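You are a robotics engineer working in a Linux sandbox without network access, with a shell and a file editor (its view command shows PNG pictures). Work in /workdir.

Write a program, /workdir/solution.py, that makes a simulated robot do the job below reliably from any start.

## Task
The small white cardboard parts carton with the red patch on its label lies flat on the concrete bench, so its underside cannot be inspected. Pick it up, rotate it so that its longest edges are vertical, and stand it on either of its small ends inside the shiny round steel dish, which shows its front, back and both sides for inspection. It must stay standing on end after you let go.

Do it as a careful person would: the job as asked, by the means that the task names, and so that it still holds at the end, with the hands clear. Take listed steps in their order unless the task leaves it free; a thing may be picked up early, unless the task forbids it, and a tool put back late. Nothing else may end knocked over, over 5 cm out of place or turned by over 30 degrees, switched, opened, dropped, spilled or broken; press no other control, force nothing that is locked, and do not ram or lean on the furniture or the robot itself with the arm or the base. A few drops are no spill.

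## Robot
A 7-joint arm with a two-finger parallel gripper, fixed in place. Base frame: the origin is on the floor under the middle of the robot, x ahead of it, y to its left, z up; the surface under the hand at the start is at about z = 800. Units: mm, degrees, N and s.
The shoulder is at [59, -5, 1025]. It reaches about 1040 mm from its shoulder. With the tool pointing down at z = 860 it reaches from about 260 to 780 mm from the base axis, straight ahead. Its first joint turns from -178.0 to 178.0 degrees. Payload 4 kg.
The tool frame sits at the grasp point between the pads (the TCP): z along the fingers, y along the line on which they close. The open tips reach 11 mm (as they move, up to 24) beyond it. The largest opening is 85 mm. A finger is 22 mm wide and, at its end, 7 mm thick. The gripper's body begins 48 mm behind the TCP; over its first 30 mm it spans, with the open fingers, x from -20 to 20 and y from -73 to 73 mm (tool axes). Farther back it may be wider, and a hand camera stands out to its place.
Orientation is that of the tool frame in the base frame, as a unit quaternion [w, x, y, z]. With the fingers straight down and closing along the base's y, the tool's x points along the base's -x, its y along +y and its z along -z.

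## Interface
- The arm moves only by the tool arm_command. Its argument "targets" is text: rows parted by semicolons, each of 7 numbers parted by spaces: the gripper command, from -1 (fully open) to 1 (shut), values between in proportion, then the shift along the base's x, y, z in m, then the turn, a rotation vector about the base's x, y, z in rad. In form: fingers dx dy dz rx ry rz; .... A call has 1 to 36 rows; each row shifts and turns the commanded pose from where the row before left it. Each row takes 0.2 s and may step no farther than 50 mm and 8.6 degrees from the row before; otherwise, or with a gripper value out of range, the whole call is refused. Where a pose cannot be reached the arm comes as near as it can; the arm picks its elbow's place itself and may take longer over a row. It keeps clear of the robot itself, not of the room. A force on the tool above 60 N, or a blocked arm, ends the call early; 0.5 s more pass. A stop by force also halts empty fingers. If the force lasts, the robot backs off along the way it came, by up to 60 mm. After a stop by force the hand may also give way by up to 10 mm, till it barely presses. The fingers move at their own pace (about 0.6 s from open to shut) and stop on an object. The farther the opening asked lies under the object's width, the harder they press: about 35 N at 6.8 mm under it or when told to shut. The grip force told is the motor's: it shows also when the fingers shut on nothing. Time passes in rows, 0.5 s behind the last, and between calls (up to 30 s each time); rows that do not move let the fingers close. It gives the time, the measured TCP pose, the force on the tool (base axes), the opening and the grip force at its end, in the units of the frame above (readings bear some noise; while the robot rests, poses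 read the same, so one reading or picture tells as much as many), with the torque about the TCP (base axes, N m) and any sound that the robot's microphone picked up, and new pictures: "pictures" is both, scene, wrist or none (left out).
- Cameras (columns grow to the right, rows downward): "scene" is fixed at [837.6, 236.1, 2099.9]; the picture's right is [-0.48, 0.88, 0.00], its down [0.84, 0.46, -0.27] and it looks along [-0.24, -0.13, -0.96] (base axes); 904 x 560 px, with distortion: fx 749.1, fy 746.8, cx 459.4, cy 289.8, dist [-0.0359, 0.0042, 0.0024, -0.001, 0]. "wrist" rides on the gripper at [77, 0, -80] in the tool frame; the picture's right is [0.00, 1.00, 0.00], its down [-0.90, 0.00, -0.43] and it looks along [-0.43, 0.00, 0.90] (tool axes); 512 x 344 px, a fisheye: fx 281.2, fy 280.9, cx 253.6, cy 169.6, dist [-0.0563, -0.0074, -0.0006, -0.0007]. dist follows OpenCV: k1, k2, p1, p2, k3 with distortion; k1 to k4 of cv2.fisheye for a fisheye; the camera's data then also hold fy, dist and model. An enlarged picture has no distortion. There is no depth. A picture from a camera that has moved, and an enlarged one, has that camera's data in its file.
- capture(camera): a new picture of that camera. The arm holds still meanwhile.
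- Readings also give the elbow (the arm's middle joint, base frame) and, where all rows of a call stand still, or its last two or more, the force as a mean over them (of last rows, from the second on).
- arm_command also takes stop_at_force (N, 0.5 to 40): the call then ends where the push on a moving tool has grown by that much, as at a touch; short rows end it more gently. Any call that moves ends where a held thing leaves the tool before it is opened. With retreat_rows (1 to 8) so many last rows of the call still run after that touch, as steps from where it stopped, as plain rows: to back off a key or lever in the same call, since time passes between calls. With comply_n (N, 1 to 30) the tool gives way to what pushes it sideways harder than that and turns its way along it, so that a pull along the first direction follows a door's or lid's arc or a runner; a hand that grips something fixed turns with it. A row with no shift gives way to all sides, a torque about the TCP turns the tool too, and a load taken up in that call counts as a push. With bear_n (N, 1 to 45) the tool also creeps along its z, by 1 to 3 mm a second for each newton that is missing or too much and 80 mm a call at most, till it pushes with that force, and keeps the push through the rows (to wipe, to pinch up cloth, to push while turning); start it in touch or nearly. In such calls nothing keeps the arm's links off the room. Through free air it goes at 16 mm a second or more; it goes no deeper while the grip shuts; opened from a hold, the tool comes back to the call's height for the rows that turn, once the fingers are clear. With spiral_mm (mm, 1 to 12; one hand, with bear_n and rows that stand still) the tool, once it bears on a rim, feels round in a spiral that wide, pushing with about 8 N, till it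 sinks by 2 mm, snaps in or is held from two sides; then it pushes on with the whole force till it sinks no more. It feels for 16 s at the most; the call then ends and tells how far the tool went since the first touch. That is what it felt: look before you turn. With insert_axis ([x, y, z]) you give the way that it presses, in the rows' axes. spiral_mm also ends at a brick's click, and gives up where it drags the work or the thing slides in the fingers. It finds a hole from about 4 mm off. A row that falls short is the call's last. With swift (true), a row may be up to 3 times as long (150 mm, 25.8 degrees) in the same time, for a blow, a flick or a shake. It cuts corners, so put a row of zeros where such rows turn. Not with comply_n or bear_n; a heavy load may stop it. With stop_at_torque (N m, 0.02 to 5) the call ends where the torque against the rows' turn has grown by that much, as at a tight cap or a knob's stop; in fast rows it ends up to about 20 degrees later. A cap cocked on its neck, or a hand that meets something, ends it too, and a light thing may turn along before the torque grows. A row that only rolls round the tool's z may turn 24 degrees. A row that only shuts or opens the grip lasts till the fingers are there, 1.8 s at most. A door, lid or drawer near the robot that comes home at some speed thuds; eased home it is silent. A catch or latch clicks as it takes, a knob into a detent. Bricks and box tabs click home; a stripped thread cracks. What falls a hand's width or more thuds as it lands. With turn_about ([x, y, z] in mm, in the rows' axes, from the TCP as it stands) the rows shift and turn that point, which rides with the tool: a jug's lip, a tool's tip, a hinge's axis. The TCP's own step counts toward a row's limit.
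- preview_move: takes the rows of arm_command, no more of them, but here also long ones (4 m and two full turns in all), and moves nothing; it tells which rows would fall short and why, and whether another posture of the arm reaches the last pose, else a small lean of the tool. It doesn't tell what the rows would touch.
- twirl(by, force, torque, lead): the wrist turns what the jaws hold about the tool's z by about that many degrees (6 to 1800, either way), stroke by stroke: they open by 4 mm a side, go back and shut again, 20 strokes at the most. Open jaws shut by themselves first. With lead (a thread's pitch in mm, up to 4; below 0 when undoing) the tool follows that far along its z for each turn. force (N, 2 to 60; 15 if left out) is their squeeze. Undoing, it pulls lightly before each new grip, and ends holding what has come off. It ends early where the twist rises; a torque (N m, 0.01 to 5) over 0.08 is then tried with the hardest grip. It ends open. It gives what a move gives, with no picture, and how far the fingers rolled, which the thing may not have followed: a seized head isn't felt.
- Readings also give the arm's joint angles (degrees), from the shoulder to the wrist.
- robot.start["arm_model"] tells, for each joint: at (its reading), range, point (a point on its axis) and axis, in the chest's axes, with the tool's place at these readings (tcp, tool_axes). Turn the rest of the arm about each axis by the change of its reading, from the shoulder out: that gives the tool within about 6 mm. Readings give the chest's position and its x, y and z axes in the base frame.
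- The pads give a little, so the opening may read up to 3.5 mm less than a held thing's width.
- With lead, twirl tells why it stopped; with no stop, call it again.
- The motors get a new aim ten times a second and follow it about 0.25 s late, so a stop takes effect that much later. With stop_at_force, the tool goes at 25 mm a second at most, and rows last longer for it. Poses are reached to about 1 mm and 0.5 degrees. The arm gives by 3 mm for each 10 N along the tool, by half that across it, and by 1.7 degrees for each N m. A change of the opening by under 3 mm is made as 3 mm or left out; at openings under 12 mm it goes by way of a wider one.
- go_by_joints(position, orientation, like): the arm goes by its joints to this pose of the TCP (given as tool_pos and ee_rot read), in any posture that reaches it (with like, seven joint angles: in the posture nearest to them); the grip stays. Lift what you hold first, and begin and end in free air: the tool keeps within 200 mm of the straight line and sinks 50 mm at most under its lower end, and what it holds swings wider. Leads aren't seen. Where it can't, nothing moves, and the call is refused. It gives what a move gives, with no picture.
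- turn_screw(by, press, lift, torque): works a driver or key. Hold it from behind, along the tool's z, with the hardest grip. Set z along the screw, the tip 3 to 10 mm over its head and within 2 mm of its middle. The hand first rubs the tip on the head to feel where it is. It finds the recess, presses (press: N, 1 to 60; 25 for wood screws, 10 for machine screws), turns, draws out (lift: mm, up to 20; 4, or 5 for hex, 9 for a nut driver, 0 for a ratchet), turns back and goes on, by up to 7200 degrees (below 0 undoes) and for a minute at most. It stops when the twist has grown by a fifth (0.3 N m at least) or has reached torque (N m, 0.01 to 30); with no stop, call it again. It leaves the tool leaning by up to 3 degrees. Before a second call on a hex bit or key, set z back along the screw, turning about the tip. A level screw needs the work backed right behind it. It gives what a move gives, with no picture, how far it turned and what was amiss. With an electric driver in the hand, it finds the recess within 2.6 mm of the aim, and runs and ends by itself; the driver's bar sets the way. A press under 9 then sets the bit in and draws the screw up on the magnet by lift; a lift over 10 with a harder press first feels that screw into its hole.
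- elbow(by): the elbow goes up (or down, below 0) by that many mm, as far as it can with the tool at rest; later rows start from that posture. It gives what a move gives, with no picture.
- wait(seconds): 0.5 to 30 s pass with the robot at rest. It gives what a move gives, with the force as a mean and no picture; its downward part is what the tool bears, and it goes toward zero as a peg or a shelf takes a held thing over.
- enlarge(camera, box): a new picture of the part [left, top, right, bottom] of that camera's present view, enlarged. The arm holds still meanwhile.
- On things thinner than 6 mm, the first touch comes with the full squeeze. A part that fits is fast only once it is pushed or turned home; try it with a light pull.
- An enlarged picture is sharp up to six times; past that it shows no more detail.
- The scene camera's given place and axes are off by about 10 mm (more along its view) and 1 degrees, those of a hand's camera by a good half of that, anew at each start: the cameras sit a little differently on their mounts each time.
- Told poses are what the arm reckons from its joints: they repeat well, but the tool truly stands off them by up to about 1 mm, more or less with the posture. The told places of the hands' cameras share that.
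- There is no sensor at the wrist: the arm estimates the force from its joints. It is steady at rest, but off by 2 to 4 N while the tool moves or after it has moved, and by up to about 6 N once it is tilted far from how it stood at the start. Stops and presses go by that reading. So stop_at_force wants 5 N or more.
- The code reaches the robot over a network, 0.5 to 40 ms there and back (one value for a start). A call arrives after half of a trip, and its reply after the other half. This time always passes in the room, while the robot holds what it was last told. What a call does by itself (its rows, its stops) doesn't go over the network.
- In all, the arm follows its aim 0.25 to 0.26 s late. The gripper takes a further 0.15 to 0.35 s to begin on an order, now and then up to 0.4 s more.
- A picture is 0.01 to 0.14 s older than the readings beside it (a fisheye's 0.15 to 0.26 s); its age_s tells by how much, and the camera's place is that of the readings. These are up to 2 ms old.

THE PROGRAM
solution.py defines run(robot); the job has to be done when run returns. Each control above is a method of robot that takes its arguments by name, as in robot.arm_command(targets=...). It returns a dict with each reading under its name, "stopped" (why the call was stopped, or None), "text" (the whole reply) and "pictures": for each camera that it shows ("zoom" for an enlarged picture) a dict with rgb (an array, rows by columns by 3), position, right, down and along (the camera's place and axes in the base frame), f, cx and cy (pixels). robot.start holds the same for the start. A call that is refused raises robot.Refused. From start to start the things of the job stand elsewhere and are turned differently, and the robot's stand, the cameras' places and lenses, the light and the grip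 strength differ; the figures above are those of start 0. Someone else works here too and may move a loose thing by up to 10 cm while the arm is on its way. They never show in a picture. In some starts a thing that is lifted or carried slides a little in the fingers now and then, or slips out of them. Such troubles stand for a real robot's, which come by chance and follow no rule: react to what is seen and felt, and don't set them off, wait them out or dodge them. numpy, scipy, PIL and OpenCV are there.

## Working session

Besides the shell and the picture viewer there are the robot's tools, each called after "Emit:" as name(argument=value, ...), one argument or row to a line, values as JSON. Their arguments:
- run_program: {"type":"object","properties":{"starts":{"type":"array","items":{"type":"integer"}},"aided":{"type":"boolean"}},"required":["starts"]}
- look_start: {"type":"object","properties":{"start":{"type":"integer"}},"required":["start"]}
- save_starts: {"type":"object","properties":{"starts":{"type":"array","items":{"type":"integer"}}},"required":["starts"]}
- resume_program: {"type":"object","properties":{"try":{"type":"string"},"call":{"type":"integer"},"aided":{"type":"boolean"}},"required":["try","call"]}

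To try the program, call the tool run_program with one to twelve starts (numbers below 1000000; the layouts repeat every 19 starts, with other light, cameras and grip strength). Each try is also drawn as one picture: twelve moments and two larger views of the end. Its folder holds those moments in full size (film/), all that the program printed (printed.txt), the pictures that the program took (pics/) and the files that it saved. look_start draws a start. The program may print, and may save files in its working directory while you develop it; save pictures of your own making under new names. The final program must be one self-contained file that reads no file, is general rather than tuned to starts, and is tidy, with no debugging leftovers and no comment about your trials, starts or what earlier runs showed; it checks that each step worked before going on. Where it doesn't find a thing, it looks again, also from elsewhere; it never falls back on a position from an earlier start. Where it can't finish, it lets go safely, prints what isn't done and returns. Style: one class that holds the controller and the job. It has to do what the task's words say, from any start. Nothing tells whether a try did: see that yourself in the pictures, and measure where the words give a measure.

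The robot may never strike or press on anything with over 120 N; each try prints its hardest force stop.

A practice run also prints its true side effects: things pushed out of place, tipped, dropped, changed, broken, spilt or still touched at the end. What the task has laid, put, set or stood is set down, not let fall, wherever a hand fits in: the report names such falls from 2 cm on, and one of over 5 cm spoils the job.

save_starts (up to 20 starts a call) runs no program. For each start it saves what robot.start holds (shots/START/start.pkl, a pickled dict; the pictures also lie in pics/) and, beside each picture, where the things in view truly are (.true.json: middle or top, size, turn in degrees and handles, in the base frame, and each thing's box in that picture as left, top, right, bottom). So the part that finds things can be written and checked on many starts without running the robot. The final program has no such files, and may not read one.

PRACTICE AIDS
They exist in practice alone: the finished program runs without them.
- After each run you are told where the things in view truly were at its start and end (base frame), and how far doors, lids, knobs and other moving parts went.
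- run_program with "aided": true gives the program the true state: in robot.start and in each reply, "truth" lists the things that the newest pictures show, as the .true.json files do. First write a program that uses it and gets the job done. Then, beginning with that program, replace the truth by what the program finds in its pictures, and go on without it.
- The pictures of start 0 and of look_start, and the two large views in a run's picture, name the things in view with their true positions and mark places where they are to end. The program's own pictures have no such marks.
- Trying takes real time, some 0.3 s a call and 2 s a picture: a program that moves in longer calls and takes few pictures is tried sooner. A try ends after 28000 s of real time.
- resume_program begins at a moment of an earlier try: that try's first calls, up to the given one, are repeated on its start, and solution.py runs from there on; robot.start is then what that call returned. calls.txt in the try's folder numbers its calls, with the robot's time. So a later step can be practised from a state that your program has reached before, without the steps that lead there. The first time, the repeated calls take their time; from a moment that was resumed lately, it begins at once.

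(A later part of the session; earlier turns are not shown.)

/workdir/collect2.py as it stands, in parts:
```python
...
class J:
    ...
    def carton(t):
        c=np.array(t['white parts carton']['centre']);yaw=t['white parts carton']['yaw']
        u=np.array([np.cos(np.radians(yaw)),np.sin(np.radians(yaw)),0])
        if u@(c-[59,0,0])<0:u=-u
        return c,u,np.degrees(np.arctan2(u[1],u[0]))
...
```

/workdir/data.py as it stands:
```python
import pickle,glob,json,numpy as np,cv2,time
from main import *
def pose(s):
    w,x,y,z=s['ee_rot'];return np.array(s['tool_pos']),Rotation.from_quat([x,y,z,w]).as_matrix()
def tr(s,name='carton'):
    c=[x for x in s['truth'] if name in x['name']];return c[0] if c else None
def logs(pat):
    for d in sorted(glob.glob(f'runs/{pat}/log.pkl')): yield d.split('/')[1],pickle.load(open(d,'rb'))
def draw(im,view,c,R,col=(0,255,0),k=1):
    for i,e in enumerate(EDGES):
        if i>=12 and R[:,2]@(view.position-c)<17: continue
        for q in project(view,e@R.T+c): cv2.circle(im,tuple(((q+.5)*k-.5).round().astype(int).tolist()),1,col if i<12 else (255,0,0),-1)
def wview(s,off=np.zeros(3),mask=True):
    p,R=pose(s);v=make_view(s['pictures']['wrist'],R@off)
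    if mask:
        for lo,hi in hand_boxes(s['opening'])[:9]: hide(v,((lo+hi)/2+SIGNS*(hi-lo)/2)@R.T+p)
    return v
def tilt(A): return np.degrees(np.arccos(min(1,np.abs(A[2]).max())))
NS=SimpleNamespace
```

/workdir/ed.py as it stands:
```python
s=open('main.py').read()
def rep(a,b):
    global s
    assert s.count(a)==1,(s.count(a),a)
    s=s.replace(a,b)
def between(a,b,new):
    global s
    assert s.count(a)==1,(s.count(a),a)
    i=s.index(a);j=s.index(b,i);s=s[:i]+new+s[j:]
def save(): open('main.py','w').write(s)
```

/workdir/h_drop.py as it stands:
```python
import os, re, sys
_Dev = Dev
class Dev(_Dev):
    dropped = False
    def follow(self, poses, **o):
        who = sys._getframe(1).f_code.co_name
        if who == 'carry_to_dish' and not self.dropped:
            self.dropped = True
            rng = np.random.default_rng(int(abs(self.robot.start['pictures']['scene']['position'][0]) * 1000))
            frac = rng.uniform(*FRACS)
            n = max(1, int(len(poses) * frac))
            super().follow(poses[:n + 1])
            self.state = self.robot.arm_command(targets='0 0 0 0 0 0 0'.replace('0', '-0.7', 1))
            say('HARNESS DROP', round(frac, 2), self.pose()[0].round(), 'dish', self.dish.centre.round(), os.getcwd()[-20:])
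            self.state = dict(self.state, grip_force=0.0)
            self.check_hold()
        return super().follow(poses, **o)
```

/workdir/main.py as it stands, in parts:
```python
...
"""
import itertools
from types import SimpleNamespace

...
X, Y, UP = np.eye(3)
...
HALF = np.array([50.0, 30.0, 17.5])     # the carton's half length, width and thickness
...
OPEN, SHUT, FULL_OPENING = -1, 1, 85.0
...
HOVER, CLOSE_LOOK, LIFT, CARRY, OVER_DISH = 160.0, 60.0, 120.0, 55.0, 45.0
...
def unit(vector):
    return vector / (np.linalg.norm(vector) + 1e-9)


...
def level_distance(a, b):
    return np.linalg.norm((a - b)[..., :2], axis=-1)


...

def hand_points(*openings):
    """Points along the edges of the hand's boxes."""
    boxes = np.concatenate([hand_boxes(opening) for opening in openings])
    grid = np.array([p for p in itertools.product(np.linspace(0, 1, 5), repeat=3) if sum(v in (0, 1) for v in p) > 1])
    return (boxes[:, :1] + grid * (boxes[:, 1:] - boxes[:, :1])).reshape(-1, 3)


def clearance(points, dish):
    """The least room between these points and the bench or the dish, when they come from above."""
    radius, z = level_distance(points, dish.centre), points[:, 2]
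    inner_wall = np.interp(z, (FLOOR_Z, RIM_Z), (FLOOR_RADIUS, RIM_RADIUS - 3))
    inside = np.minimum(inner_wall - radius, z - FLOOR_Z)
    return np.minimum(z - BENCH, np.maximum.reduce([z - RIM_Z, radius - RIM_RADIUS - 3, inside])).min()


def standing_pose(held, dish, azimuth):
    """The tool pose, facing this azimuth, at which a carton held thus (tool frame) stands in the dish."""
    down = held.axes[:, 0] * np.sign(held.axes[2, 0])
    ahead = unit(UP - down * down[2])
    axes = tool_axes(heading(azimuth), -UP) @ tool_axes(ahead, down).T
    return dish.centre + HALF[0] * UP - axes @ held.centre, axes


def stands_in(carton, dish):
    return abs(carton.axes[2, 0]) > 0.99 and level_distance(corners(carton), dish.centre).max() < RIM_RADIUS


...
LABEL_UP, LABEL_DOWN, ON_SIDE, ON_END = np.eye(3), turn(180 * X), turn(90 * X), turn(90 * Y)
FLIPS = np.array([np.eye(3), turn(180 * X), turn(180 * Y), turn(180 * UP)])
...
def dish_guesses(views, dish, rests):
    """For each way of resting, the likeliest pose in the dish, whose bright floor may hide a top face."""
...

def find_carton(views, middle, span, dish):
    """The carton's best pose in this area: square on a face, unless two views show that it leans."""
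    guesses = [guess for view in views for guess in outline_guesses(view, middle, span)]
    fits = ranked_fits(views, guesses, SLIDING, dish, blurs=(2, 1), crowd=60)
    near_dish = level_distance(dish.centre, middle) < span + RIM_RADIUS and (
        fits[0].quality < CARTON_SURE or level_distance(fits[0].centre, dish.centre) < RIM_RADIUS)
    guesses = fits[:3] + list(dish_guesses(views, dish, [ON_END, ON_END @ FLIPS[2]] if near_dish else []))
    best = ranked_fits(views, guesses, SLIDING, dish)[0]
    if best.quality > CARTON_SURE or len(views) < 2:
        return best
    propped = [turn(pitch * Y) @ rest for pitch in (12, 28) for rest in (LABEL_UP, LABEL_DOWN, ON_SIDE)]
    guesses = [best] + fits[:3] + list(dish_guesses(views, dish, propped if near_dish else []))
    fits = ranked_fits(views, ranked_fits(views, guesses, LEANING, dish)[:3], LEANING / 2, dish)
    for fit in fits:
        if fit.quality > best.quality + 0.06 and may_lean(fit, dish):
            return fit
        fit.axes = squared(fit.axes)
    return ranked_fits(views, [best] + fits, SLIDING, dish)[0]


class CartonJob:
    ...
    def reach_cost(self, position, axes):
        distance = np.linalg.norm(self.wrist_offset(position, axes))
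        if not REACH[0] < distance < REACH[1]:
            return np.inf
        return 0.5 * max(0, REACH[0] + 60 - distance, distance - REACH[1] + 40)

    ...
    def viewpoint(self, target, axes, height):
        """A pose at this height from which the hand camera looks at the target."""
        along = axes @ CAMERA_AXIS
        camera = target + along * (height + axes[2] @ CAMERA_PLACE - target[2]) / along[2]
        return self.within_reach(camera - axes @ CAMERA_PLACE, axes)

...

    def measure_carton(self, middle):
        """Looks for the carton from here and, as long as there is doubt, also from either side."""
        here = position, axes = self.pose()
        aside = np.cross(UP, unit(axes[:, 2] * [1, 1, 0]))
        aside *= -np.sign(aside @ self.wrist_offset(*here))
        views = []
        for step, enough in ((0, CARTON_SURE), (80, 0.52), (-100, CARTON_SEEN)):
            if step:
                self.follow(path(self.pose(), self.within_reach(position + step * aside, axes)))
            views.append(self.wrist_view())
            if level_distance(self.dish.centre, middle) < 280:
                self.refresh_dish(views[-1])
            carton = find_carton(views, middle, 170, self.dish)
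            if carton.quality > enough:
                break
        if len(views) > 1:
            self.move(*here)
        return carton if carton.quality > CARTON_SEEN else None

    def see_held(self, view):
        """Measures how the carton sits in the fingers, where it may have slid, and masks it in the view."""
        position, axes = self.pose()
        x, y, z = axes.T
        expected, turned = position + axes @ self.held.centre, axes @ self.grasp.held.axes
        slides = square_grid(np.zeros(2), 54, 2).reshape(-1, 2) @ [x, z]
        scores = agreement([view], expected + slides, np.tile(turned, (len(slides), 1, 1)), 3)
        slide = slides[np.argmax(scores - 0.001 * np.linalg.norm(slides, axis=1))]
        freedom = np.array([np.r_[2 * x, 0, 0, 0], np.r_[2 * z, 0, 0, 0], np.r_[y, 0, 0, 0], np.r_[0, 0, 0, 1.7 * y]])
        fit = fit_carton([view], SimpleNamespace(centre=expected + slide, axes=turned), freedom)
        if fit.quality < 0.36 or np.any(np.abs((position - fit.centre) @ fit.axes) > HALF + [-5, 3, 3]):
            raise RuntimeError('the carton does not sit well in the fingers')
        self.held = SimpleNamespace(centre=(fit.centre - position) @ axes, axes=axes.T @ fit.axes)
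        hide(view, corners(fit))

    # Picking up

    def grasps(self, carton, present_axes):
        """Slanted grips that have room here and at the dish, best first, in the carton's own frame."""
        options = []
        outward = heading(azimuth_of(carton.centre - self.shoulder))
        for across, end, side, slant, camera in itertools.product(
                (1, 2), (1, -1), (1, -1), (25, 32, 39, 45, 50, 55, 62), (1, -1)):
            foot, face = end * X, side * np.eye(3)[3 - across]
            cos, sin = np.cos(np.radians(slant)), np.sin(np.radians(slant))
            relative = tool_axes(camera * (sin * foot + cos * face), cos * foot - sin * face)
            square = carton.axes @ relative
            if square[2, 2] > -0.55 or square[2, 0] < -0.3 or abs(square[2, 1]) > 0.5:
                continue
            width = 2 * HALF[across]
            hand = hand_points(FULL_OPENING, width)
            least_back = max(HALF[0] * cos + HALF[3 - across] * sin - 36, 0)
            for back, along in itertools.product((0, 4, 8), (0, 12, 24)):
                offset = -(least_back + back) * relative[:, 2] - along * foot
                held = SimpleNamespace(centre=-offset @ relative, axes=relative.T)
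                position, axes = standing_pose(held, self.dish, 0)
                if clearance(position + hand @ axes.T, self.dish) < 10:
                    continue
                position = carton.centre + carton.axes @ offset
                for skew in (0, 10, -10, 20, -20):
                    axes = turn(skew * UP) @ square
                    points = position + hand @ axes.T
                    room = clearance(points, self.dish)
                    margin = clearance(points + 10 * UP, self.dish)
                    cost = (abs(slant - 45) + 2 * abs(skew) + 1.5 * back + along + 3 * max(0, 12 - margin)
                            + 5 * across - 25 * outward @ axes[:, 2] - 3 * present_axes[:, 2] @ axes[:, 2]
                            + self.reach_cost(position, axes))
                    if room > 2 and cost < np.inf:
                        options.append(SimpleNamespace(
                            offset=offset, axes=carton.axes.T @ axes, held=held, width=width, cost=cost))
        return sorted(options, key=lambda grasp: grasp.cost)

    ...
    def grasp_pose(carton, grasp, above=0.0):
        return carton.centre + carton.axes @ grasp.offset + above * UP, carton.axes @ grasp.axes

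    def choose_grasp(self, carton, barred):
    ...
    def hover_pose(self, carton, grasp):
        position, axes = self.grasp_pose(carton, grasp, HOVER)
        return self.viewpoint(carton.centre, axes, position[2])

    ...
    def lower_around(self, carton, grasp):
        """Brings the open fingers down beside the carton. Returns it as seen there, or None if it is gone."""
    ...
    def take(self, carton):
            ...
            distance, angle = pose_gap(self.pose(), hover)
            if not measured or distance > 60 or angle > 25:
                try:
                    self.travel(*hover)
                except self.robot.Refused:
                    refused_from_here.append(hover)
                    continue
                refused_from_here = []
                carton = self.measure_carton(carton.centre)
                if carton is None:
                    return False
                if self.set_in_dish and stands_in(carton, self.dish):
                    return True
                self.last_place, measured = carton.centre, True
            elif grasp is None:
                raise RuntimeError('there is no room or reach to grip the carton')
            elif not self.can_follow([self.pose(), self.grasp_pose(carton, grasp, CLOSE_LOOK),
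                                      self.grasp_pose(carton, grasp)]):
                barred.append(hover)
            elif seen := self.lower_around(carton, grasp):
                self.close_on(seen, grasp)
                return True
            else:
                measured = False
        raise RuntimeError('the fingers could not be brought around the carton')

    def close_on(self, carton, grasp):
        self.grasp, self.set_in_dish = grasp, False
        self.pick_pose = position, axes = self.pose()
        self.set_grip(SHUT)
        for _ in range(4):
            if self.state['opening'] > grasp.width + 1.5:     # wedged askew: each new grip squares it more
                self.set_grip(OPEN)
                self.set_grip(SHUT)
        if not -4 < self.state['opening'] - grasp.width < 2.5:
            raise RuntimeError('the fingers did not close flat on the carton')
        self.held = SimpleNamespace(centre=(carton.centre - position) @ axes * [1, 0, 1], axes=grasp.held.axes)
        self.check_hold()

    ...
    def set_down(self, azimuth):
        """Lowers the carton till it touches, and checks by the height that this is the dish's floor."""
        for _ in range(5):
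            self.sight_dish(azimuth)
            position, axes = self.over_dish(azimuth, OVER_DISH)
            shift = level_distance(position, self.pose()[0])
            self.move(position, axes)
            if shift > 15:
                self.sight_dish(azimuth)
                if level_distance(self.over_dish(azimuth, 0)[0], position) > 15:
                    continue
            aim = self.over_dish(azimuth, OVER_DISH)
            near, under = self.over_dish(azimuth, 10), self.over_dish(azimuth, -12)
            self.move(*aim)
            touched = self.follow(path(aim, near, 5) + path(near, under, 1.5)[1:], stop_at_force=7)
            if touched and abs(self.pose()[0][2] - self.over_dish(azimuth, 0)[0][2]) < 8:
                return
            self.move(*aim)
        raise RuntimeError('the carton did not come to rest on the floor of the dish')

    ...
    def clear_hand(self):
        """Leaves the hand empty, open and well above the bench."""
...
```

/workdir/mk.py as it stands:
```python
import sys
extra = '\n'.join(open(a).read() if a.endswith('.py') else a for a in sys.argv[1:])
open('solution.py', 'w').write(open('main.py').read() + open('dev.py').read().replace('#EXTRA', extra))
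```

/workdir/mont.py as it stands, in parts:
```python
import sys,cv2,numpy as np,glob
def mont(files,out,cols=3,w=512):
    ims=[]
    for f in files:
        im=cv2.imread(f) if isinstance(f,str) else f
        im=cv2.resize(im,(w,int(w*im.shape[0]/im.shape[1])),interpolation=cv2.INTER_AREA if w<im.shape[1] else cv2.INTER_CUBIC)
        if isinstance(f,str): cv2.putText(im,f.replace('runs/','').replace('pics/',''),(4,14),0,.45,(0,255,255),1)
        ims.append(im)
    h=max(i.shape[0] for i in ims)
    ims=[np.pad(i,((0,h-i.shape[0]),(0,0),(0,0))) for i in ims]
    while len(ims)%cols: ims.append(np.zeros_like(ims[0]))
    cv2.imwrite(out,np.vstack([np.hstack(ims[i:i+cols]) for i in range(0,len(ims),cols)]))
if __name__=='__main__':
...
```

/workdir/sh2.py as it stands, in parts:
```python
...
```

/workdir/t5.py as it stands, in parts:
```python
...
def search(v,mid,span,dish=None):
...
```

```bash
cd /workdir && python - <<'EOF'
from ed import *
rep('''        for _ in range(4):
            if self.state['opening'] > grasp.width + 1.5: ''','''        for _ in range(5):
            if self.state['opening'] > grasp.width + 0.9: ''')
save()
EOF
python mk.py 'FRACS = (0.6, 1.0)' h_drop.py
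cat > res.py <<'EOF'
import sys,glob,re
for d in sorted(glob.glob(f'runs/{sys.argv[1]}*')):
    L=open(d+'/dev.txt').read().splitlines()
    print('==',d[5:]);print('\n'.join(l[:int(sys.argv[3]) if len(sys.argv)>3 else 100] for l in L if re.search(sys.argv[2],l)))
EOF
```

```text
(no output)
```

Emit:
run_program(
  starts=[310,320,321,322,323,324,325,326,327,328,329,330],
  aided=true,
)

```text
start 310: the program ran to its end; ended at 122 s after 63 calls; force stops 0; side effects: none; picture: runs/014_start310/film.png
truly, at the start (base frame, mm): white parts carton middle [545.0, 170.0, 817.0], turned -42.0 degrees; parts dish top [702.0, -170.0, 814.0], turned 85.0 degrees
truly, at the end (base frame, mm): white parts carton middle [696.0, -173.0, 864.0], turned 74.0 degrees; parts dish top [702.0, -170.0, 814.0], turned 85.0 degrees; steel parts dish middle [702.0, -170.0, 821.0], turned 85.0 degrees
Setback: the carton is not in the fingers.
Done: the carton stands on end in the dish.

start 320: the program ran to its end; ended at 84 s after 45 calls; force stops 0; side effects: none; picture: runs/014_start320/film.png
truly, at the start (base frame, mm): white parts carton middle [504.0, 266.0, 817.0], turned 163.0 degrees; parts dish top [694.0, 73.0, 814.0], turned 126.0 degrees
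truly, at the end (base frame, mm): white parts carton middle [690.0, 70.0, 864.0], turned -64.0 degrees; parts dish top [694.0, 72.0, 814.0], turned 127.0 degrees; steel parts dish middle [694.0, 72.0, 821.0], turned 127.0 degrees; petrol bottle middle [932.0, 229.0, 843.0], turned 149.0 degrees
Setback: the carton is not in the fingers.
Done: the carton stands on end in the dish.

start 321: the program ran to its end; ended at 264 s after 132 calls; force stops 0; side effects: none; picture: runs/014_start321/film.png
truly, at the start (base frame, mm): white parts carton middle [665.0, 100.0, 817.0], turned -136.0 degrees; parts dish top [677.0, -68.0, 814.0], turned 154.0 degrees
truly, at the end (base frame, mm): white parts carton middle [679.0, -71.0, 864.0], turned 163.0 degrees; parts dish top [679.0, -69.0, 814.0], turned 154.0 degrees; steel parts dish middle [679.0, -69.0, 821.0], turned 154.0 degrees
Setback: the carton is not in the fingers.
Setback: the carton does not sit well in the fingers.
Setback: the carton is not in the fingers.
Setback: the carton does not sit well in the fingers.
Done: the carton stands on end in the dish.

start 322: the program ran to its end; ended at 179 s after 89 calls; force stops 0; side effects: none; picture: runs/014_start322/film.png
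truly, at the start (base frame, mm): white parts carton middle [623.0, 139.0, 817.0], turned -52.0 degrees; parts dish top [859.0, -33.0, 814.0], turned 102.0 degrees
truly, at the end (base frame, mm): white parts carton middle [859.0, -36.0, 864.0], turned -63.0 degrees; parts dish top [859.0, -33.0, 814.0], turned 102.0 degrees; steel parts dish middle [859.0, -33.0, 821.0], turned 102.0 degrees; petrol bottle middle [932.0, 229.0, 843.0], turned 149.0 degrees; scouring pad middle [1120.0, -120.0, 805.0]; paint brush middle [1080.0, -260.0, 808.0], turned 5.0 degrees
Setback: the carton is not in the fingers.
Setback: the carton is not in the fingers.
Setback: the carton is not in the fingers.
Done: the carton stands on end in the dish.

start 323: the program ran to its end; ended at 557 s after 390 calls; force stops 0; side effects: none; picture: runs/014_start323/film.png
truly, at the start (base frame, mm): white parts carton middle [751.0, 336.0, 817.0], turned 81.0 degrees; parts dish top [601.0, -84.0, 814.0], turned 51.0 degrees; steel parts dish middle [601.0, -84.0, 821.0], turned 51.0 degrees
truly, at the end (base frame, mm): white parts carton middle [593.0, 77.0, 830.0], turned -82.0 degrees; parts dish top [601.0, -84.0, 814.0], turned 51.0 degrees; steel parts dish middle [601.0, -84.0, 821.0], turned 51.0 degrees; petrol bottle middle [932.0, 229.0, 843.0], turned 149.0 degrees
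Setback: the carton is not in the fingers.
Setback: the fingers did not close flat on the carton.
Setback: the fingers did not close flat on the carton.
Setback: the fingers did not close flat on the carton.
Setback: the fingers did not close flat on the carton.
Setback: the fingers did not close flat on the carton.
Setback: the fingers did not close flat on the carton.
Setback: the fingers did not close flat on the carton.
Setback: the fingers did not close flat on the carton.
Setback: the fingers did not close flat on the carton.
Setback: the fingers did not close flat on the carton.
Setback: the fingers did not close flat on the carton.
Setback: the fingers did not close flat on the carton.
Setback: the fingers did not close flat on the carton.
Setback: the fingers did not close flat on the carton.
Setback: the fingers did not close flat on the carton.
Not done: the carton was not seen standing on end in the dish.

start 324: the program ran to its end; ended at 118 s after 51 calls; force stops 0; side effects: none; picture: runs/014_start324/film.png
truly, at the start (base frame, mm): white parts carton middle [670.0, 196.0, 817.0], turned -179.0 degrees; parts dish top [740.0, -39.0, 814.0], turned 116.0 degrees
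truly, at the end (base frame, mm): white parts carton middle [742.0, -38.0, 864.0], turned -32.0 degrees; steel parts dish middle [740.0, -39.0, 821.0], turned 116.0 degrees; petrol bottle middle [882.0, 279.0, 843.0], turned 149.0 degrees; paint brush middle [1030.0, -210.0, 808.0], turned 5.0 degrees; scouring pad middle [1070.0, -70.0, 805.0]
Setback: the carton is not in the fingers.
Done: the carton stands on end in the dish.

start 325: the program ran to its end; ended at 1076 s after 293 calls; force stops 0; side effects: none; picture: runs/014_start325/film.png
truly, at the start (base frame, mm): white parts carton middle [688.0, 74.0, 817.0], turned -121.0 degrees; parts dish top [702.0, -127.0, 814.0], turned -128.0 degrees; steel parts dish middle [702.0, -127.0, 821.0], turned -128.0 degrees
truly, at the end (base frame, mm): white parts carton middle [736.0, -41.0, 849.0], turned -68.0 degrees; parts dish top [702.0, -127.0, 814.0], turned -128.0 degrees; steel parts dish middle [702.0, -127.0, 821.0], turned -128.0 degrees; petrol bottle middle [932.0, 229.0, 843.0], turned 149.0 degrees
Setback: the carton is not in the fingers.
Setback: there is no room or reach to grip the carton.
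Giving up: the carton was not found.
Not done: the carton was not seen standing on end in the dish.

start 326: the program ran to its end; ended at 115 s after 51 calls; force stops 0; side effects: none; picture: runs/014_start326/film.png
truly, at the start (base frame, mm): white parts carton middle [660.0, 2.0, 817.0], turned 57.0 degrees; parts dish top [548.0, -335.0, 814.0], turned 8.0 degrees; steel parts dish middle [548.0, -335.0, 821.0], turned 8.0 degrees
truly, at the end (base frame, mm): white parts carton middle [548.0, -335.0, 864.0], turned 25.0 degrees; steel parts dish middle [548.0, -335.0, 821.0], turned 8.0 degrees; paint brush middle [390.0, -530.0, 808.0], turned -85.0 degrees; scouring pad middle [530.0, -570.0, 805.0]; petrol bottle middle [879.0, -382.0, 843.0], turned 59.0 degrees; wire brush middle [650.0, -650.0, 820.0], turned -98.0 degrees
truly, parts that move: engine degreaser bottle trigger turns from 0 (shut) to 20 (open) degrees: -0 at the start, -0 to -0 on the way, -0 at the end
Setback: the carton is not in the fingers.
Done: the carton stands on end in the dish.

start 327: the program ran to its end; ended at 600 s after 371 calls; force stops 0; side effects: none; picture: runs/014_start327/film.png
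truly, at the start (base frame, mm): white parts carton middle [759.0, 219.0, 817.0], turned 60.0 degrees; parts dish top [893.0, -50.0, 814.0], turned -90.0 degrees
truly, at the end (base frame, mm): white parts carton middle [784.0, 108.0, 830.0], turned -96.0 degrees; steel parts dish middle [893.0, -50.0, 821.0], turned -90.0 degrees; petrol bottle middle [982.0, 229.0, 843.0], turned 149.0 degrees; bottle cap middle [1047.0, 338.0, 843.0], turned 149.0 degrees
Setback: the carton is not in the fingers.
Setback: the carton is not in the fingers.
Setback: the carton is not in the fingers.
Setback: the carton is not in the fingers.
Setback: the carton is not in the fingers.
Setback: the carton is not in the fingers.
Setback: the fingers did not close flat on the carton.
Setback: the fingers did not close flat on the carton.
Setback: the fingers did not close flat on the carton.
Setback: the fingers did not close flat on the carton.
Setback: the fingers did not close flat on the carton.
Setback: the fingers did not close flat on the carton.
Setback: the fingers did not close flat on the carton.
Setback: the fingers did not close flat on the carton.
Setback: the fingers did not close flat on the carton.
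Setback: the fingers did not close flat on the carton.
Not done: the carton was not seen standing on end in the dish.

start 328: the program ran to its end; ended at 556 s after 378 calls; force stops 0; side effects: none; picture: runs/014_start328/film.png
truly, at the start (base frame, mm): white parts carton middle [680.0, 48.0, 817.0], turned 169.0 degrees; parts dish top [695.0, -325.0, 814.0], turned 125.0 degrees
truly, at the end (base frame, mm): white parts carton middle [599.0, -210.0, 830.0], turned 133.0 degrees; parts dish top [695.0, -325.0, 814.0], turned 126.0 degrees; steel parts dish middle [695.0, -325.0, 821.0], turned 126.0 degrees
Setback: the carton is not in the fingers.
Setback: the fingers did not close flat on the carton.
Setback: the fingers did not close flat on the carton.
Setback: the fingers did not close flat on the carton.
Setback: the fingers did not close flat on the carton.
Setback: the fingers did not close flat on the carton.
Setback: the fingers did not close flat on the carton.
Setback: the fingers did not close flat on the carton.
Setback: the fingers did not close flat on the carton.
Setback: the fingers did not close flat on the carton.
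Setback: the fingers did not close flat on the carton.
Setback: the fingers did not close flat on the carton.
Setback: the fingers did not close flat on the carton.
Setback: the fingers did not close flat on the carton.
Setback: the fingers did not close flat on the carton.
Setback: the fingers did not close flat on the carton.
Not done: the carton was not seen standing on end in the dish.

start 329: the program ran to its end; ended at 238 s after 121 calls; force stops 0; side effects: none; picture: runs/014_start329/film.png
truly, at the start (base frame, mm): white parts carton middle [545.0, 170.0, 817.0], turned -42.0 degrees; parts dish top [702.0, -170.0, 814.0], turned 85.0 degrees
truly, at the end (base frame, mm): white parts carton middle [701.0, -167.0, 864.0], turned 49.0 degrees; steel parts dish middle [702.0, -170.0, 821.0], turned 85.0 degrees
Setback: the carton is not in the fingers.
Done: the carton stands on end in the dish.

start 330: the program ran to its end; ended at 73 s after 42 calls; force stops 0; side effects: none; picture: runs/014_start330/film.png
truly, at the start (base frame, mm): white parts carton middle [573.0, 312.0, 817.0], turned 26.0 degrees; parts dish top [626.0, -32.0, 814.0], turned -78.0 degrees; steel parts dish middle [626.0, -32.0, 821.0], turned -78.0 degrees
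truly, at the end (base frame, mm): white parts carton middle [624.0, -32.0, 864.0], turned 128.0 degrees; parts dish top [626.0, -32.0, 814.0], turned -78.0 degrees; steel parts dish middle [626.0, -32.0, 821.0], turned -78.0 degrees
Setback: the carton is not in the fingers.
Done: the carton stands on end in the dish.
```

```bash
cd /workdir && for s in 323 327 328; do grep -E "grip" runs/014_start$s/dev.txt | tail -2 | cut -c1-100; done; sed -n '/HARN/,$p' runs/014_start325/dev.txt | grep -v dish | cut -c1-100 | head -32; sed -n '/HARN/,$p' runs/014_start321/dev.txt | grep -v " dish [WS]" | cut -c1-110 | head -50
```

```text
521 grip 38.1 39.5 cost 7 el 45 az 98 skew 0 [-42.  73. -65.  73.  17.  67.  93.]
553 grip 38.9 39.3 cost 7 el 45 az 99 skew 0 [-42.  73. -65.  73.  17.  67.  93.]
551 grip 38.4 30.3 cost 14 el 45 az 84 skew 0 [-21.  85. -76.  28.  30.  80.  83.]
596 grip 38.4 29.9 cost 14 el 45 az 84 skew 0 [-21.  85. -75.  27.  29.  80.  84.]
517 grip 38.5 34.7 cost -9 el 45 az -47 skew 0 [ -12.   39.   -8.  119.  114.   36. -147.]
552 grip 38.5 34.2 cost -9 el 45 az -47 skew 0 [ -11.   39.   -8.  118.  113.   35. -147.]
29 SETBACK the carton is not in the fingers
32 find W [761, -176, 864] q0.31 tilt0 up0 err[25, -135, 15]
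35 find S [748, -39, 818] q0.38 tilt0 up2 err[12, 2, -32]
50 swing [722.  54. 986.] [ 43.  66.  69.  46. -14.  81. -77.]
51 find W [742, -38, 818] q0.49 tilt0 up2 err[6, 3, -32]
55 find WW [737, -39, 848] q0.70 tilt37 up2 err[1, 2, -1]
72 swing [ 665.  -36. 1020.] [-20.  23. -23.  96.  20.  29. -17.]
72 find W [644, -139, 864] q0.38 tilt0 up0 err[-92, -98, 15]
76 find WW [649, -107, 844] q0.26 tilt0 up1 err[-87, -66, -5]
88 find WWW [649, -107, 844] q0.26 tilt0 up1 err[-87, -66, -5]
107 find W [701, -83, 832] q0.29 tilt0 up2 err[-35, -42, -18]
110 find S [767, -83, 850] q0.38 tilt0 up0 err[31, -42, 1]
116 find W [686, -126, 844] q0.30 tilt0 up1 err[-50, -85, -5]
120 find WW [662, -179, 864] q0.34 tilt0 up0 err[-74, -138, 15]
132 find WWW [610, -147, 850] q0.34 tilt0 up0 err[-126, -106, 1]
152 find W [756, -40, 818] q0.27 tilt0 up2 err[20, 1, -32]
155 find S [767, -83, 850] q0.39 tilt0 up0 err[31, -42, 1]
162 find W [701, -115, 864] q0.30 tilt0 up0 err[-35, -74, 15]
166 find WW [656, -153, 864] q0.34 tilt0 up0 err[-80, -112, 15]
180 find WWW [640, 27, 818] q0.31 tilt0 up2 err[-96, 68, -31]
200 find W [651, -107, 864] q0.28 tilt0 up0 err[-85, -66, 15]
202 find S [748, -39, 818] q0.38 tilt0 up2 err[12, 2, -32]
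212 swing [720.  53. 986.] [ 45.  67.  76.  48. -21.  81. -73.]
212 find W [742, -39, 818] q0.49 tilt0 up2 err[6, 2, -32]
216 find WW [736, -40, 848] q0.69 tilt37 up2 err[0, 1, -1]
233 swing [ 664.  -36. 1020.] [-19.  22. -22.  96.  20.  29. -16.]
234 find W [645, -139, 864] q0.39 tilt0 up0 err[-91, -98, 15]
237 find WW [659, -121, 864] q0.26 tilt0 up0 err[-77, -80, 15]
247 find WWW [626, -162, 850] q0.30 tilt0 up0 err[-110, -121, 1]
262 swing [ 510.  271. 1020.] [  1.  15. -38. 110.  32.  27. -32.]
263 find W [669, 154, 818] q0.19 tilt0 up2 err[-67, 195, -32]
265 find S [767, -83, 850] q0.38 tilt0 up0 err[31, -42, 1]
45 HARNESS DROP 0.78 [625. -48. 938.] dish [680. -66. 814.] ir/runs/014_start321
45 SETBACK the carton is not in the fingers
49 find W [679, -70, 832] q0.63 tilt0 up2 err[2, 0, 0]
63 swing [ 625.   12. 1005.] [ 55.  39.  53.  91.  17.  47. -80.]
64 find W [678, -69, 832] q0.60 tilt0 up2 err[1, 1, 0]
68 find WW [678, -69, 832] q0.60 tilt0 up2 err[1, 1, 1]
81 confirm [678, -70, 832] q0.63 tilt0 up2 err[1, 0, 1] moved 0.5 0.2
86 confirm [678, -70, 832] q0.59 tilt0 up2 err[1, 0, 1] moved 0.4 0.1
88 grip 60.0 22.4 cost 10 el 45 az -55 skew 0 [ 42.  55.  48.  96.  12.  23. -82.]
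89 see_held [679, -71, 903] q0.56 tilt1 up2 err[2, -1, -2] moved 2.5 1.5
94 carried az 25 [-57.  38. -48. 113. -45.   4. -92.]
94 see_held [667, -69, 914] q0.34 tilt2 up0 err[15, 5, -7] moved 1.6 0.0
94 SETBACK the carton does not sit well in the fingers
104 swing [ 669.  -58. 1006.] [ 48.  43.  61.  88.   1.  40. -61.]
116 STOP stopped in row 17: the force on the tool changed by as much  [669.0, -56.8, 854.8] [-1.7, 0.6, 0.6] 6
116 let go; foot z 819.1 [-1.7, 0.6, 0.6]
122 find W [680, -71, 832] q0.59 tilt0 up2 err[1, 1, 0]
126 find W [680, -71, 832] q0.60 tilt0 up2 err[1, 1, 0]
130 find WW [680, -71, 832] q0.60 tilt0 up2 err[1, 1, 1]
144 confirm [680, -72, 832] q0.68 tilt0 up2 err[1, 0, 1] moved 0.9 0.2
148 confirm [680, -72, 832] q0.61 tilt0 up2 err[1, 0, 1] moved 0.3 0.2
150 grip 60.0 22.9 cost 8 el 50 az -55 skew 0 [ 39.  56.  50.  94.  -7.  24. -61.]
152 STOP stopped in row 3: the held thing left the tool; the commande [677.0, -66.3, 919.6] [0.3, 1.2, -1.5] 9
152 SETBACK the carton is not in the fingers
155 find W [680, -71, 832] q0.67 tilt0 up2 err[0, 0, 0]
159 find W [681, -71, 832] q0.54 tilt0 up2 err[1, 0, 0]
163 find WW [680, -71, 832] q0.54 tilt0 up2 err[0, 0, 0]
176 confirm [681, -71, 832] q0.66 tilt0 up2 err[1, 0, 0] moved 0.6 0.2
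181 confirm [681, -71, 832] q0.62 tilt0 up2 err[1, 0, 0] moved 0.3 0.3
183 grip 60.0 22.7 cost 4 el 50 az -53 skew 0 [ 39.  54.  48.  95.  -5.  23. -61.]
185 see_held [681, -71, 906] q0.55 tilt1 up2 err[1, 0, 1] moved 1.1 0.9
189 carried az 25 [-62.  44. -57. 115. -59.  -3. -74.]
190 see_held [652, -77, 914] q0.47 tilt5 up0 err[2, 0, 0] moved 1.3 3.6
190 SETBACK the carton does not sit well in the fingers
198 swing [ 676.  -64. 1001.] [ 42.  40.  54.  86.   1.  42. -56.]
210 STOP stopped in row 14: the force on the tool changed by as much  [675.0, -62.7, 858.0] [-1.0, 1.1, -1.3] 
210 let go; foot z 825.6 [-1.0, 1.1, -1.3]
216 find W [682, -71, 832] q0.58 tilt0 up2 err[1, 0, 0]
219 find W [682, -70, 832] q0.56 tilt0 up2 err[1, 1, 0]
223 find WW [682, -70, 832] q0.58 tilt0 up2 err[1, 1, 1]
238 confirm [682, -71, 832] q0.67 tilt0 up2 err[1, 0, 1] moved 1.0 0.3
242 confirm [682, -71, 832] q0.59 tilt0 up2 err[1, 0, 1] moved 0.3 0.0
244 grip 60.0 22.7 cost 5 el 50 az -53 skew 0 [ 39.  54.  48.  95.  -3.  22. -62.]
246 see_held [683, -71, 907] q0.58 tilt1 up2 err[2, 0, -1] moved 1.8 1.4
250 carried az 25 [-65.  49. -62. 116. -46.  -7. -83.]
251 see_held [645, -77, 921] q0.52 tilt3 up0 err[1, 0, 1] moved 1.0 1.7
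253 see_held [681, -71, 909] q0.53 tilt2 up0 err[3, 1, 0] moved 1.1 0.5
258 STOP stopped in row 18: the force on the tool changed by as much  [668.5, -73.9, 872.8] [-2.5, 0.5, 1.0] 6
258 let go; foot z 814.2 [-2.5, 0.5, 1.0]
261 left_standing [682, -71, 864] q0.51 tilt0 up0 err[3, 0, 0] moved 1.5 0.4
```

```bash
cd /workdir && grep -h " grip " runs/*/dev.txt | awk '{print int($3)}' | sort -n | uniq -c | tr '\n' ' '; echo; sed -n '/HARN/,$p' runs/014_start323/dev.txt | grep -v " dish [WS]" | cut -c1-100 | head -12; python sh2.py 3 512 014_start325:51,55,72 014_start321:94,190 014_start323:540; ls runs/014_start323/film | head -20
```

```text
      1 0       1 37      39 38       1 39      16 59      85 60       3 61       1 64 
52 HARNESS DROP 0.8 [611. -12. 943.] dish [601. -91. 814.] ir/runs/014_start323
52 SETBACK the carton is not in the fingers
56 find W [603, 76, 830] q0.64 tilt0 up1 err[1, -1, 0]
61 swing [ 610.  -22. 1005.] [-45.  63. -68.  56.  11.  89.  90.]
62 find W [600, 78, 830] q0.84 tilt0 up1 err[-2, 1, 0]
65 confirm [602, 77, 830] q0.87 tilt0 up1 err[0, 0, 0] moved 1.7 0.5
69 confirm [602, 77, 830] q0.72 tilt0 up1 err[0, 0, 0] moved 0.7 0.1
87 grip 38.1 40.1 cost 6 el 45 az 95 skew 0 [-42.  72. -63.  74.  15.  64.  92.]
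87 SETBACK the fingers did not close flat on the carton
91 find W [600, 77, 830] q0.88 tilt0 up1 err[-2, 0, 0]
95 find W [599, 77, 830] q0.83 tilt0 up1 err[-3, 0, 0]
98 confirm [601, 77, 830] q0.87 tilt0 up1 err[-1, 0, 0] moved 1.8 0.1
00_0s.png
01_22s.png
02_61s.png
03_84s.png
04_108s.png
05_135s.png
06_180s.png
07_225s.png
08_279s.png
09_346s.png
10_451s.png
11_557s.png
```

View /workdir/pics/m.png

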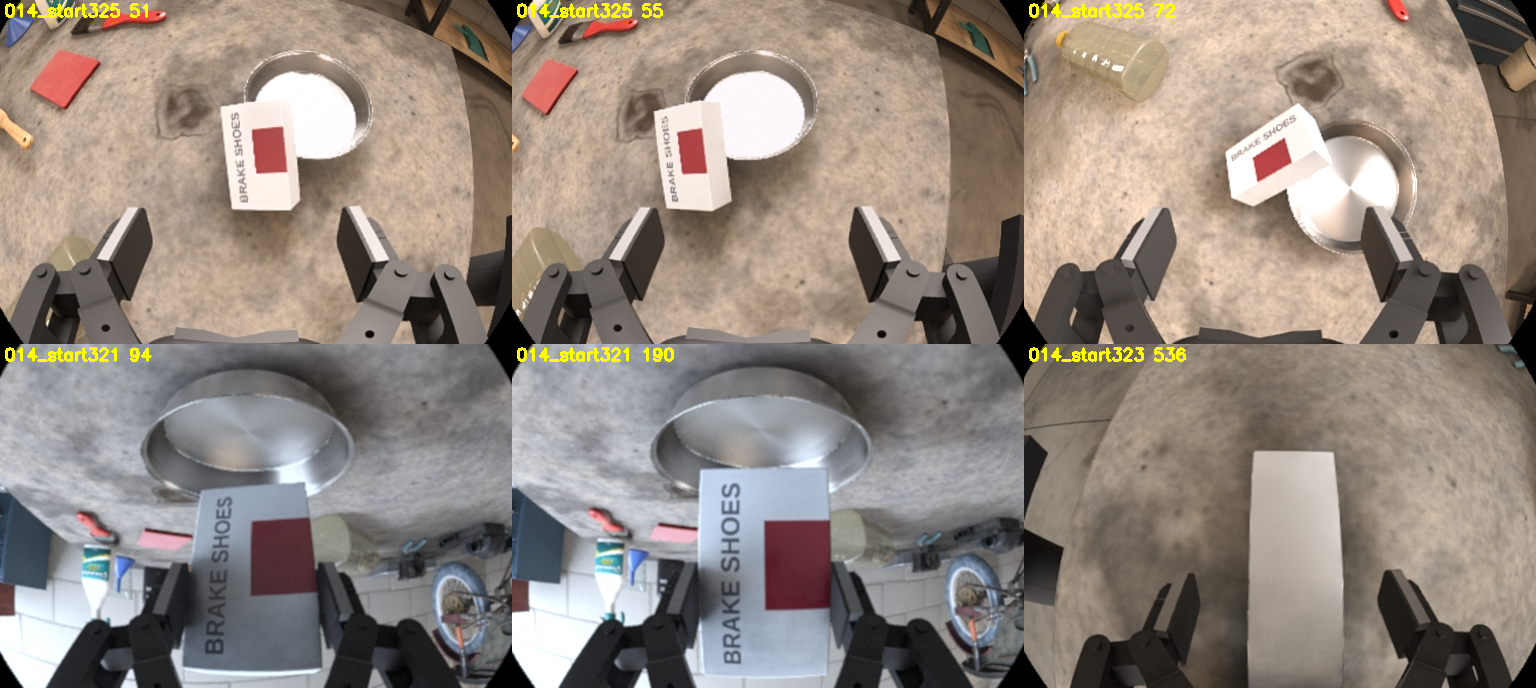

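```bash
cd /workdir && python - <<'EOF'
from ed import *
# room at the dish as a helper
rep('''def stands_in(carton, dish):''','''def standing_room(held, width, dish):
    """The room that the hand has, shut and open, while a carton held thus stands in the dish."""
    position, axes = standing_pose(held, dish, 0)
    return clearance(position + hand_points(FULL_OPENING, width) @ axes.T, dish)


def way_up(axes):
    """The steepest direction in which the fingers pass along what lies between them."""
    return unit(UP - axes[:, 1] * axes[2, 1])


def stands_in(carton, dish):''')
rep('''def hand_points(*openings):''','''@functools.lru_cache
def hand_points(*openings):''')
rep('import itertools\n','import functools\nimport itertools\n')
rep('abs(square[2, 1]) > 0.5:','abs(square[2, 1]) > 0.72:')
rep('''            width = 2 * HALF[across]
            hand = hand_points(FULL_OPENING, width)
            least_back = max(HALF[0] * cos + HALF[3 - across] * sin - 36, 0)
''','''            width = 2 * HALF[across]
            hand = hand_points(FULL_OPENING, width)
            throat = 36 if across == 1 else 24      # free depth behind the TCP, less when the fingers are close
            least_back = max(HALF[0] * cos + HALF[3 - across] * sin - throat, 0)
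''')
rep('''                position, axes = standing_pose(held, self.dish, 0)
                if clearance(position + hand @ axes.T, self.dish) < 10:
                    continue
''','''                if standing_room(held, width, self.dish) < 10:
                    continue
''')
rep('''                    margin = clearance(points + 10 * UP, self.dish)
''','''                    margin = min(clearance(points + step * way_up(axes), self.dish) for step in (10, 25))
''')
rep('''                            + self.reach_cost(position, axes))
                    if room > 2 and cost < np.inf:''','''                            + 30 * abs(axes[2, 1]) + self.reach_cost(position, axes))
                    if min(room, margin) > 2 and cost < np.inf:''')
rep('''        return carton.centre + carton.axes @ grasp.offset + above * UP, carton.axes @ grasp.axes
''','''        axes = carton.axes @ grasp.axes
        return carton.centre + carton.axes @ grasp.offset + above * way_up(axes), axes
''')
rep('''        position, axes = self.grasp_pose(carton, grasp, HOVER)
        return self.viewpoint(carton.centre, axes, position[2])''','''        position, axes = self.grasp_pose(carton, grasp)
        return self.viewpoint(carton.centre, axes, position[2] + HOVER)''')
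# earlier estimate as a guess
rep('''def find_carton(views, middle, span, dish):''','''def find_carton(views, middle, span, dish, last_seen=()):''')
rep('''    guesses = fits[:3] + list(dish_guesses(views, dish, [ON_END, ON_END @ FLIPS[2]] if near_dish else []))
''','''    guesses = [*fits[:3], *last_seen, *dish_guesses(views, dish, [ON_END, ON_END @ FLIPS[2]] if near_dish else [])]
''')
rep('''    guesses = [best] + fits[:3] + list(dish_guesses(views, dish, propped if near_dish else []))
''','''    guesses = [best, *fits[:3], *dish_guesses(views, dish, propped if near_dish else [])]
''')
rep('def measure_carton(self, middle):','def measure_carton(self, last_seen):')
rep('''            if level_distance(self.dish.centre, middle) < 280:''','''            if level_distance(self.dish.centre, last_seen.centre) < 280:''')
rep('find_carton(views, middle, 170, self.dish)','find_carton(views, last_seen.centre, 170, self.dish, [last_seen])')
rep('self.measure_carton(carton.centre)','self.measure_carton(carton)')
# held check
rep('''        if fit.quality < 0.36 or np.any(np.abs((position - fit.centre) @ fit.axes) > HALF + [-5, 3, 3]):
            raise RuntimeError('the carton does not sit well in the fingers')
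        self.held = SimpleNamespace(centre=(fit.centre - position) @ axes, axes=axes.T @ fit.axes)
''','''        held = SimpleNamespace(centre=(fit.centre - position) @ axes, axes=axes.T @ fit.axes)
        between_pads = np.all(np.abs((10 * UP - held.centre) @ held.axes) < HALF + 3)
        if fit.quality < 0.36 or not between_pads or standing_room(held, self.grasp.width, self.dish) < 4:
            raise RuntimeError('the carton does not sit well in the fingers')
        self.held = held
''')
# other grip after a failed one
rep('''            elif seen := self.lower_around(carton, grasp):
                self.close_on(seen, grasp)
                return True
            else:
                measured = False
''','''            else:
                try:
                    if seen := self.lower_around(carton, grasp):
                        self.close_on(seen, grasp)
                        return True
                except RuntimeError as problem:
                    print(f'Trying another grip: {problem}.')
                    self.clear_hand()
                    barred.append(hover)
                measured = False
''')
save()
EOF
python mk.py 'FRACS = (0.6, 1.0)' h_drop.py; python -c "import main"
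```

```text
(no output)
```

Emit:
run_program(
  starts=[321,323,325,327,328],
  aided=true,
)

```text
start 321: the program ran to its end; ended at 95 s after 47 calls; force stops 0; side effects: none; picture: runs/015_start321/film.png
truly, at the start (base frame, mm): white parts carton middle [665.0, 100.0, 817.0], turned -136.0 degrees; parts dish top [677.0, -68.0, 814.0], turned 154.0 degrees
truly, at the end (base frame, mm): white parts carton middle [678.0, -70.0, 864.0], turned 162.0 degrees; parts dish top [676.0, -68.0, 814.0], turned 153.0 degrees; steel parts dish middle [676.0, -68.0, 821.0], turned 153.0 degrees
Setback: the carton is not in the fingers.
Done: the carton stands on end in the dish.

start 323: the program ran to its end; ended at 158 s after 103 calls; force stops 0; side effects: none; picture: runs/015_start323/film.png
truly, at the start (base frame, mm): white parts carton middle [751.0, 336.0, 817.0], turned 81.0 degrees; parts dish top [601.0, -84.0, 814.0], turned 51.0 degrees; steel parts dish middle [601.0, -84.0, 821.0], turned 51.0 degrees
truly, at the end (base frame, mm): white parts carton middle [601.0, -86.0, 864.0], turned -107.0 degrees; parts dish top [601.0, -84.0, 814.0], turned 51.0 degrees; steel parts dish middle [601.0, -84.0, 821.0], turned 51.0 degrees
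Trying another grip: the arm fell 34 mm short (stopped in row 2: the force on the tool changed by as much as was asked; the commanded pose now lies on the row's line, as far along as the tool got).
Trying another grip: the arm fell 23 mm short (stopped in row 2: the force on the tool changed by as much as was asked; the commanded pose now lies on the row's line, as far along as the tool got).
Trying another grip: the arm fell 12 mm short (stopped in row 2: the force on the tool changed by as much as was asked; the commanded pose now lies on the row's line, as far along as the tool got).
Setback: the carton is not in the fingers.
Done: the carton stands on end in the dish.

start 325: the program ran to its end; ended at 74 s after 44 calls; force stops 0; side effects: none; picture: runs/015_start325/film.png
truly, at the start (base frame, mm): white parts carton middle [688.0, 74.0, 817.0], turned -121.0 degrees; parts dish top [702.0, -127.0, 814.0], turned -128.0 degrees; steel parts dish middle [702.0, -127.0, 821.0], turned -128.0 degrees
truly, at the end (base frame, mm): white parts carton middle [701.0, -126.0, 864.0], turned -104.0 degrees; parts dish top [702.0, -127.0, 814.0], turned -128.0 degrees; steel parts dish middle [702.0, -127.0, 821.0], turned -128.0 degrees
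Setback: the carton is not in the fingers.
Done: the carton stands on end in the dish.

start 327: the program ran to its end; ended at 916 s after 314 calls; force stops 0; side effects: none; picture: runs/015_start327/film.png
truly, at the start (base frame, mm): white parts carton middle [759.0, 219.0, 817.0], turned 60.0 degrees; parts dish top [893.0, -50.0, 814.0], turned -90.0 degrees
truly, at the end (base frame, mm): white parts carton middle [862.0, 57.0, 834.0], turned -148.0 degrees; parts dish top [893.0, -50.0, 814.0], turned -90.0 degrees; steel parts dish middle [893.0, -50.0, 821.0], turned -90.0 degrees; petrol bottle middle [982.0, 229.0, 843.0], turned 149.0 degrees; bottle cap middle [1047.0, 338.0, 843.0], turned 149.0 degrees
Setback: the carton is not in the fingers.
Setback: there is no room or reach to grip the carton.
Setback: there is no room or reach to grip the carton.
Setback: there is no room or reach to grip the carton.
Setback: there is no room or reach to grip the carton.
Setback: there is no room or reach to grip the carton.
Setback: there is no room or reach to grip the carton.
Setback: there is no room or reach to grip the carton.
Setback: there is no room or reach to grip the carton.
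Setback: there is no room or reach to grip the carton.
Setback: there is no room or reach to grip the carton.
Setback: there is no room or reach to grip the carton.
Setback: there is no room or reach to grip the carton.
Setback: there is no room or reach to grip the carton.
Setback: there is no room or reach to grip the carton.
Setback: there is no room or reach to grip the carton.
Not done: the carton was not seen standing on end in the dish.

start 328: the program ran to its end; ended at 124 s after 59 calls; force stops 0; side effects: none; picture: runs/015_start328/film.png
truly, at the start (base frame, mm): white parts carton middle [680.0, 48.0, 817.0], turned 169.0 degrees; parts dish top [695.0, -325.0, 814.0], turned 125.0 degrees
truly, at the end (base frame, mm): white parts carton middle [693.0, -322.0, 864.0], turned -32.0 degrees; parts dish top [695.0, -325.0, 814.0], turned 125.0 degrees; steel parts dish middle [695.0, -325.0, 821.0], turned 125.0 degrees
Setback: the carton is not in the fingers.
Done: the carton stands on end in the dish.
```

```bash
cd /workdir && python res.py 015 'HARN|grip|SETB|see_held' 86 | awk '/==/{n=0;h=0;print;next} /HARN/{h=1} h&&n++<12'
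```

```text
== 015_start321
34 HARNESS DROP 0.78 [642. -39. 938.] dish [677. -64. 814.] ir/runs/015_start321
34 SETBACK the carton is not in the fingers
74 grip 60.0 23.0 cost 24 el 45 az -63 skew 0 [ 43.  59.  51.  89.   4.  33. -81.]
76 see_held [683, -65, 905] q0.58 tilt1 up2 err[1, 0, -1] moved 1.4 1.0
81 see_held [645, -75, 919] q0.51 tilt1 up0 err[2, 0, -1] moved 1.8 0.2
83 see_held [675, -69, 909] q0.56 tilt0 up0 err[1, 0, 0] moved 1.2 0.7
== 015_start323
98 HARNESS DROP 0.8 [611. -35. 939.] dish [601. -91. 814.] ir/runs/015_start323
98 SETBACK the carton is not in the fingers
138 grip 35.3 40.8 cost -1 el 45 az -73 skew 0 [ 47.  54.  52.  96.   7.  38. -90.]
140 see_held [608, -90, 897] q0.64 tilt0 up1 err[-1, 0, -2] moved 1.0 0.3
145 see_held [573, -94, 919] q0.50 tilt3 up0 err[3, 1, 0] moved 0.8 2.6
146 see_held [603, -88, 909] q0.49 tilt4 up0 err[1, 0, 0] moved 1.3 0.9
== 015_start325
27 HARNESS DROP 0.63 [679. -67. 938.] dish [ 719. -139.  814.] ir/runs/015_start325
27 SETBACK the carton is not in the fingers
52 grip 35.2 24.2 cost -8 el 45 az -28 skew 0 [ 40.  50.  41. 101.  24.   4. -72.]
54 see_held [738, 4, 895] q0.62 tilt2 up1 err[1, 0, -1] moved 0.6 2.5
60 see_held [669, -132, 921] q0.53 tilt6 up0 err[2, 1, 1] moved 3.9 3.7
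62 see_held [700, -126, 906] q0.48 tilt3 up0 err[0, 1, -2] moved 2.8 0.3
== 015_start327
32 HARNESS DROP 0.8 [790. -14. 937.] dish [884. -47. 814.] ir/runs/015_start327
32 SETBACK the carton is not in the fingers
284 SETBACK there is no room or reach to grip the carton
320 SETBACK there is no room or reach to grip the carton
344 SETBACK there is no room or reach to grip the carton
364 SETBACK there is no room or reach to grip the carton
388 SETBACK there is no room or reach to grip the carton
408 SETBACK there is no room or reach to grip the carton
432 SETBACK there is no room or reach to grip the carton
544 SETBACK there is no room or reach to grip the carton
603 SETBACK there is no room or reach to grip the carton
627 SETBACK there is no room or reach to grip the carton
== 015_start328
36 HARNESS DROP 0.79 [ 639. -253.  936.] dish [ 676. -336.  814.] ir/runs/015_start328
36 SETBACK the carton is not in the fingers
93 grip 60.1 35.7 cost -9 el 45 az -34 skew 0 [  9.  44.  40. 131.  18. -34. -43.]
95 see_held [556, -231, 911] q0.55 tilt0 up2 err[0, 0, 0] moved 0.6 0.1
101 see_held [661, -323, 920] q0.46 tilt2 up0 err[2, 1, 0] moved 1.7 1.9
103 see_held [694, -323, 899] q0.42 tilt4 up0 err[2, 1, -9] moved 1.3 2.1
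111 see_held [696, -322, 913] q0.44 tilt2 up0 err[3, 2, -5] moved 0.7 0.2
```

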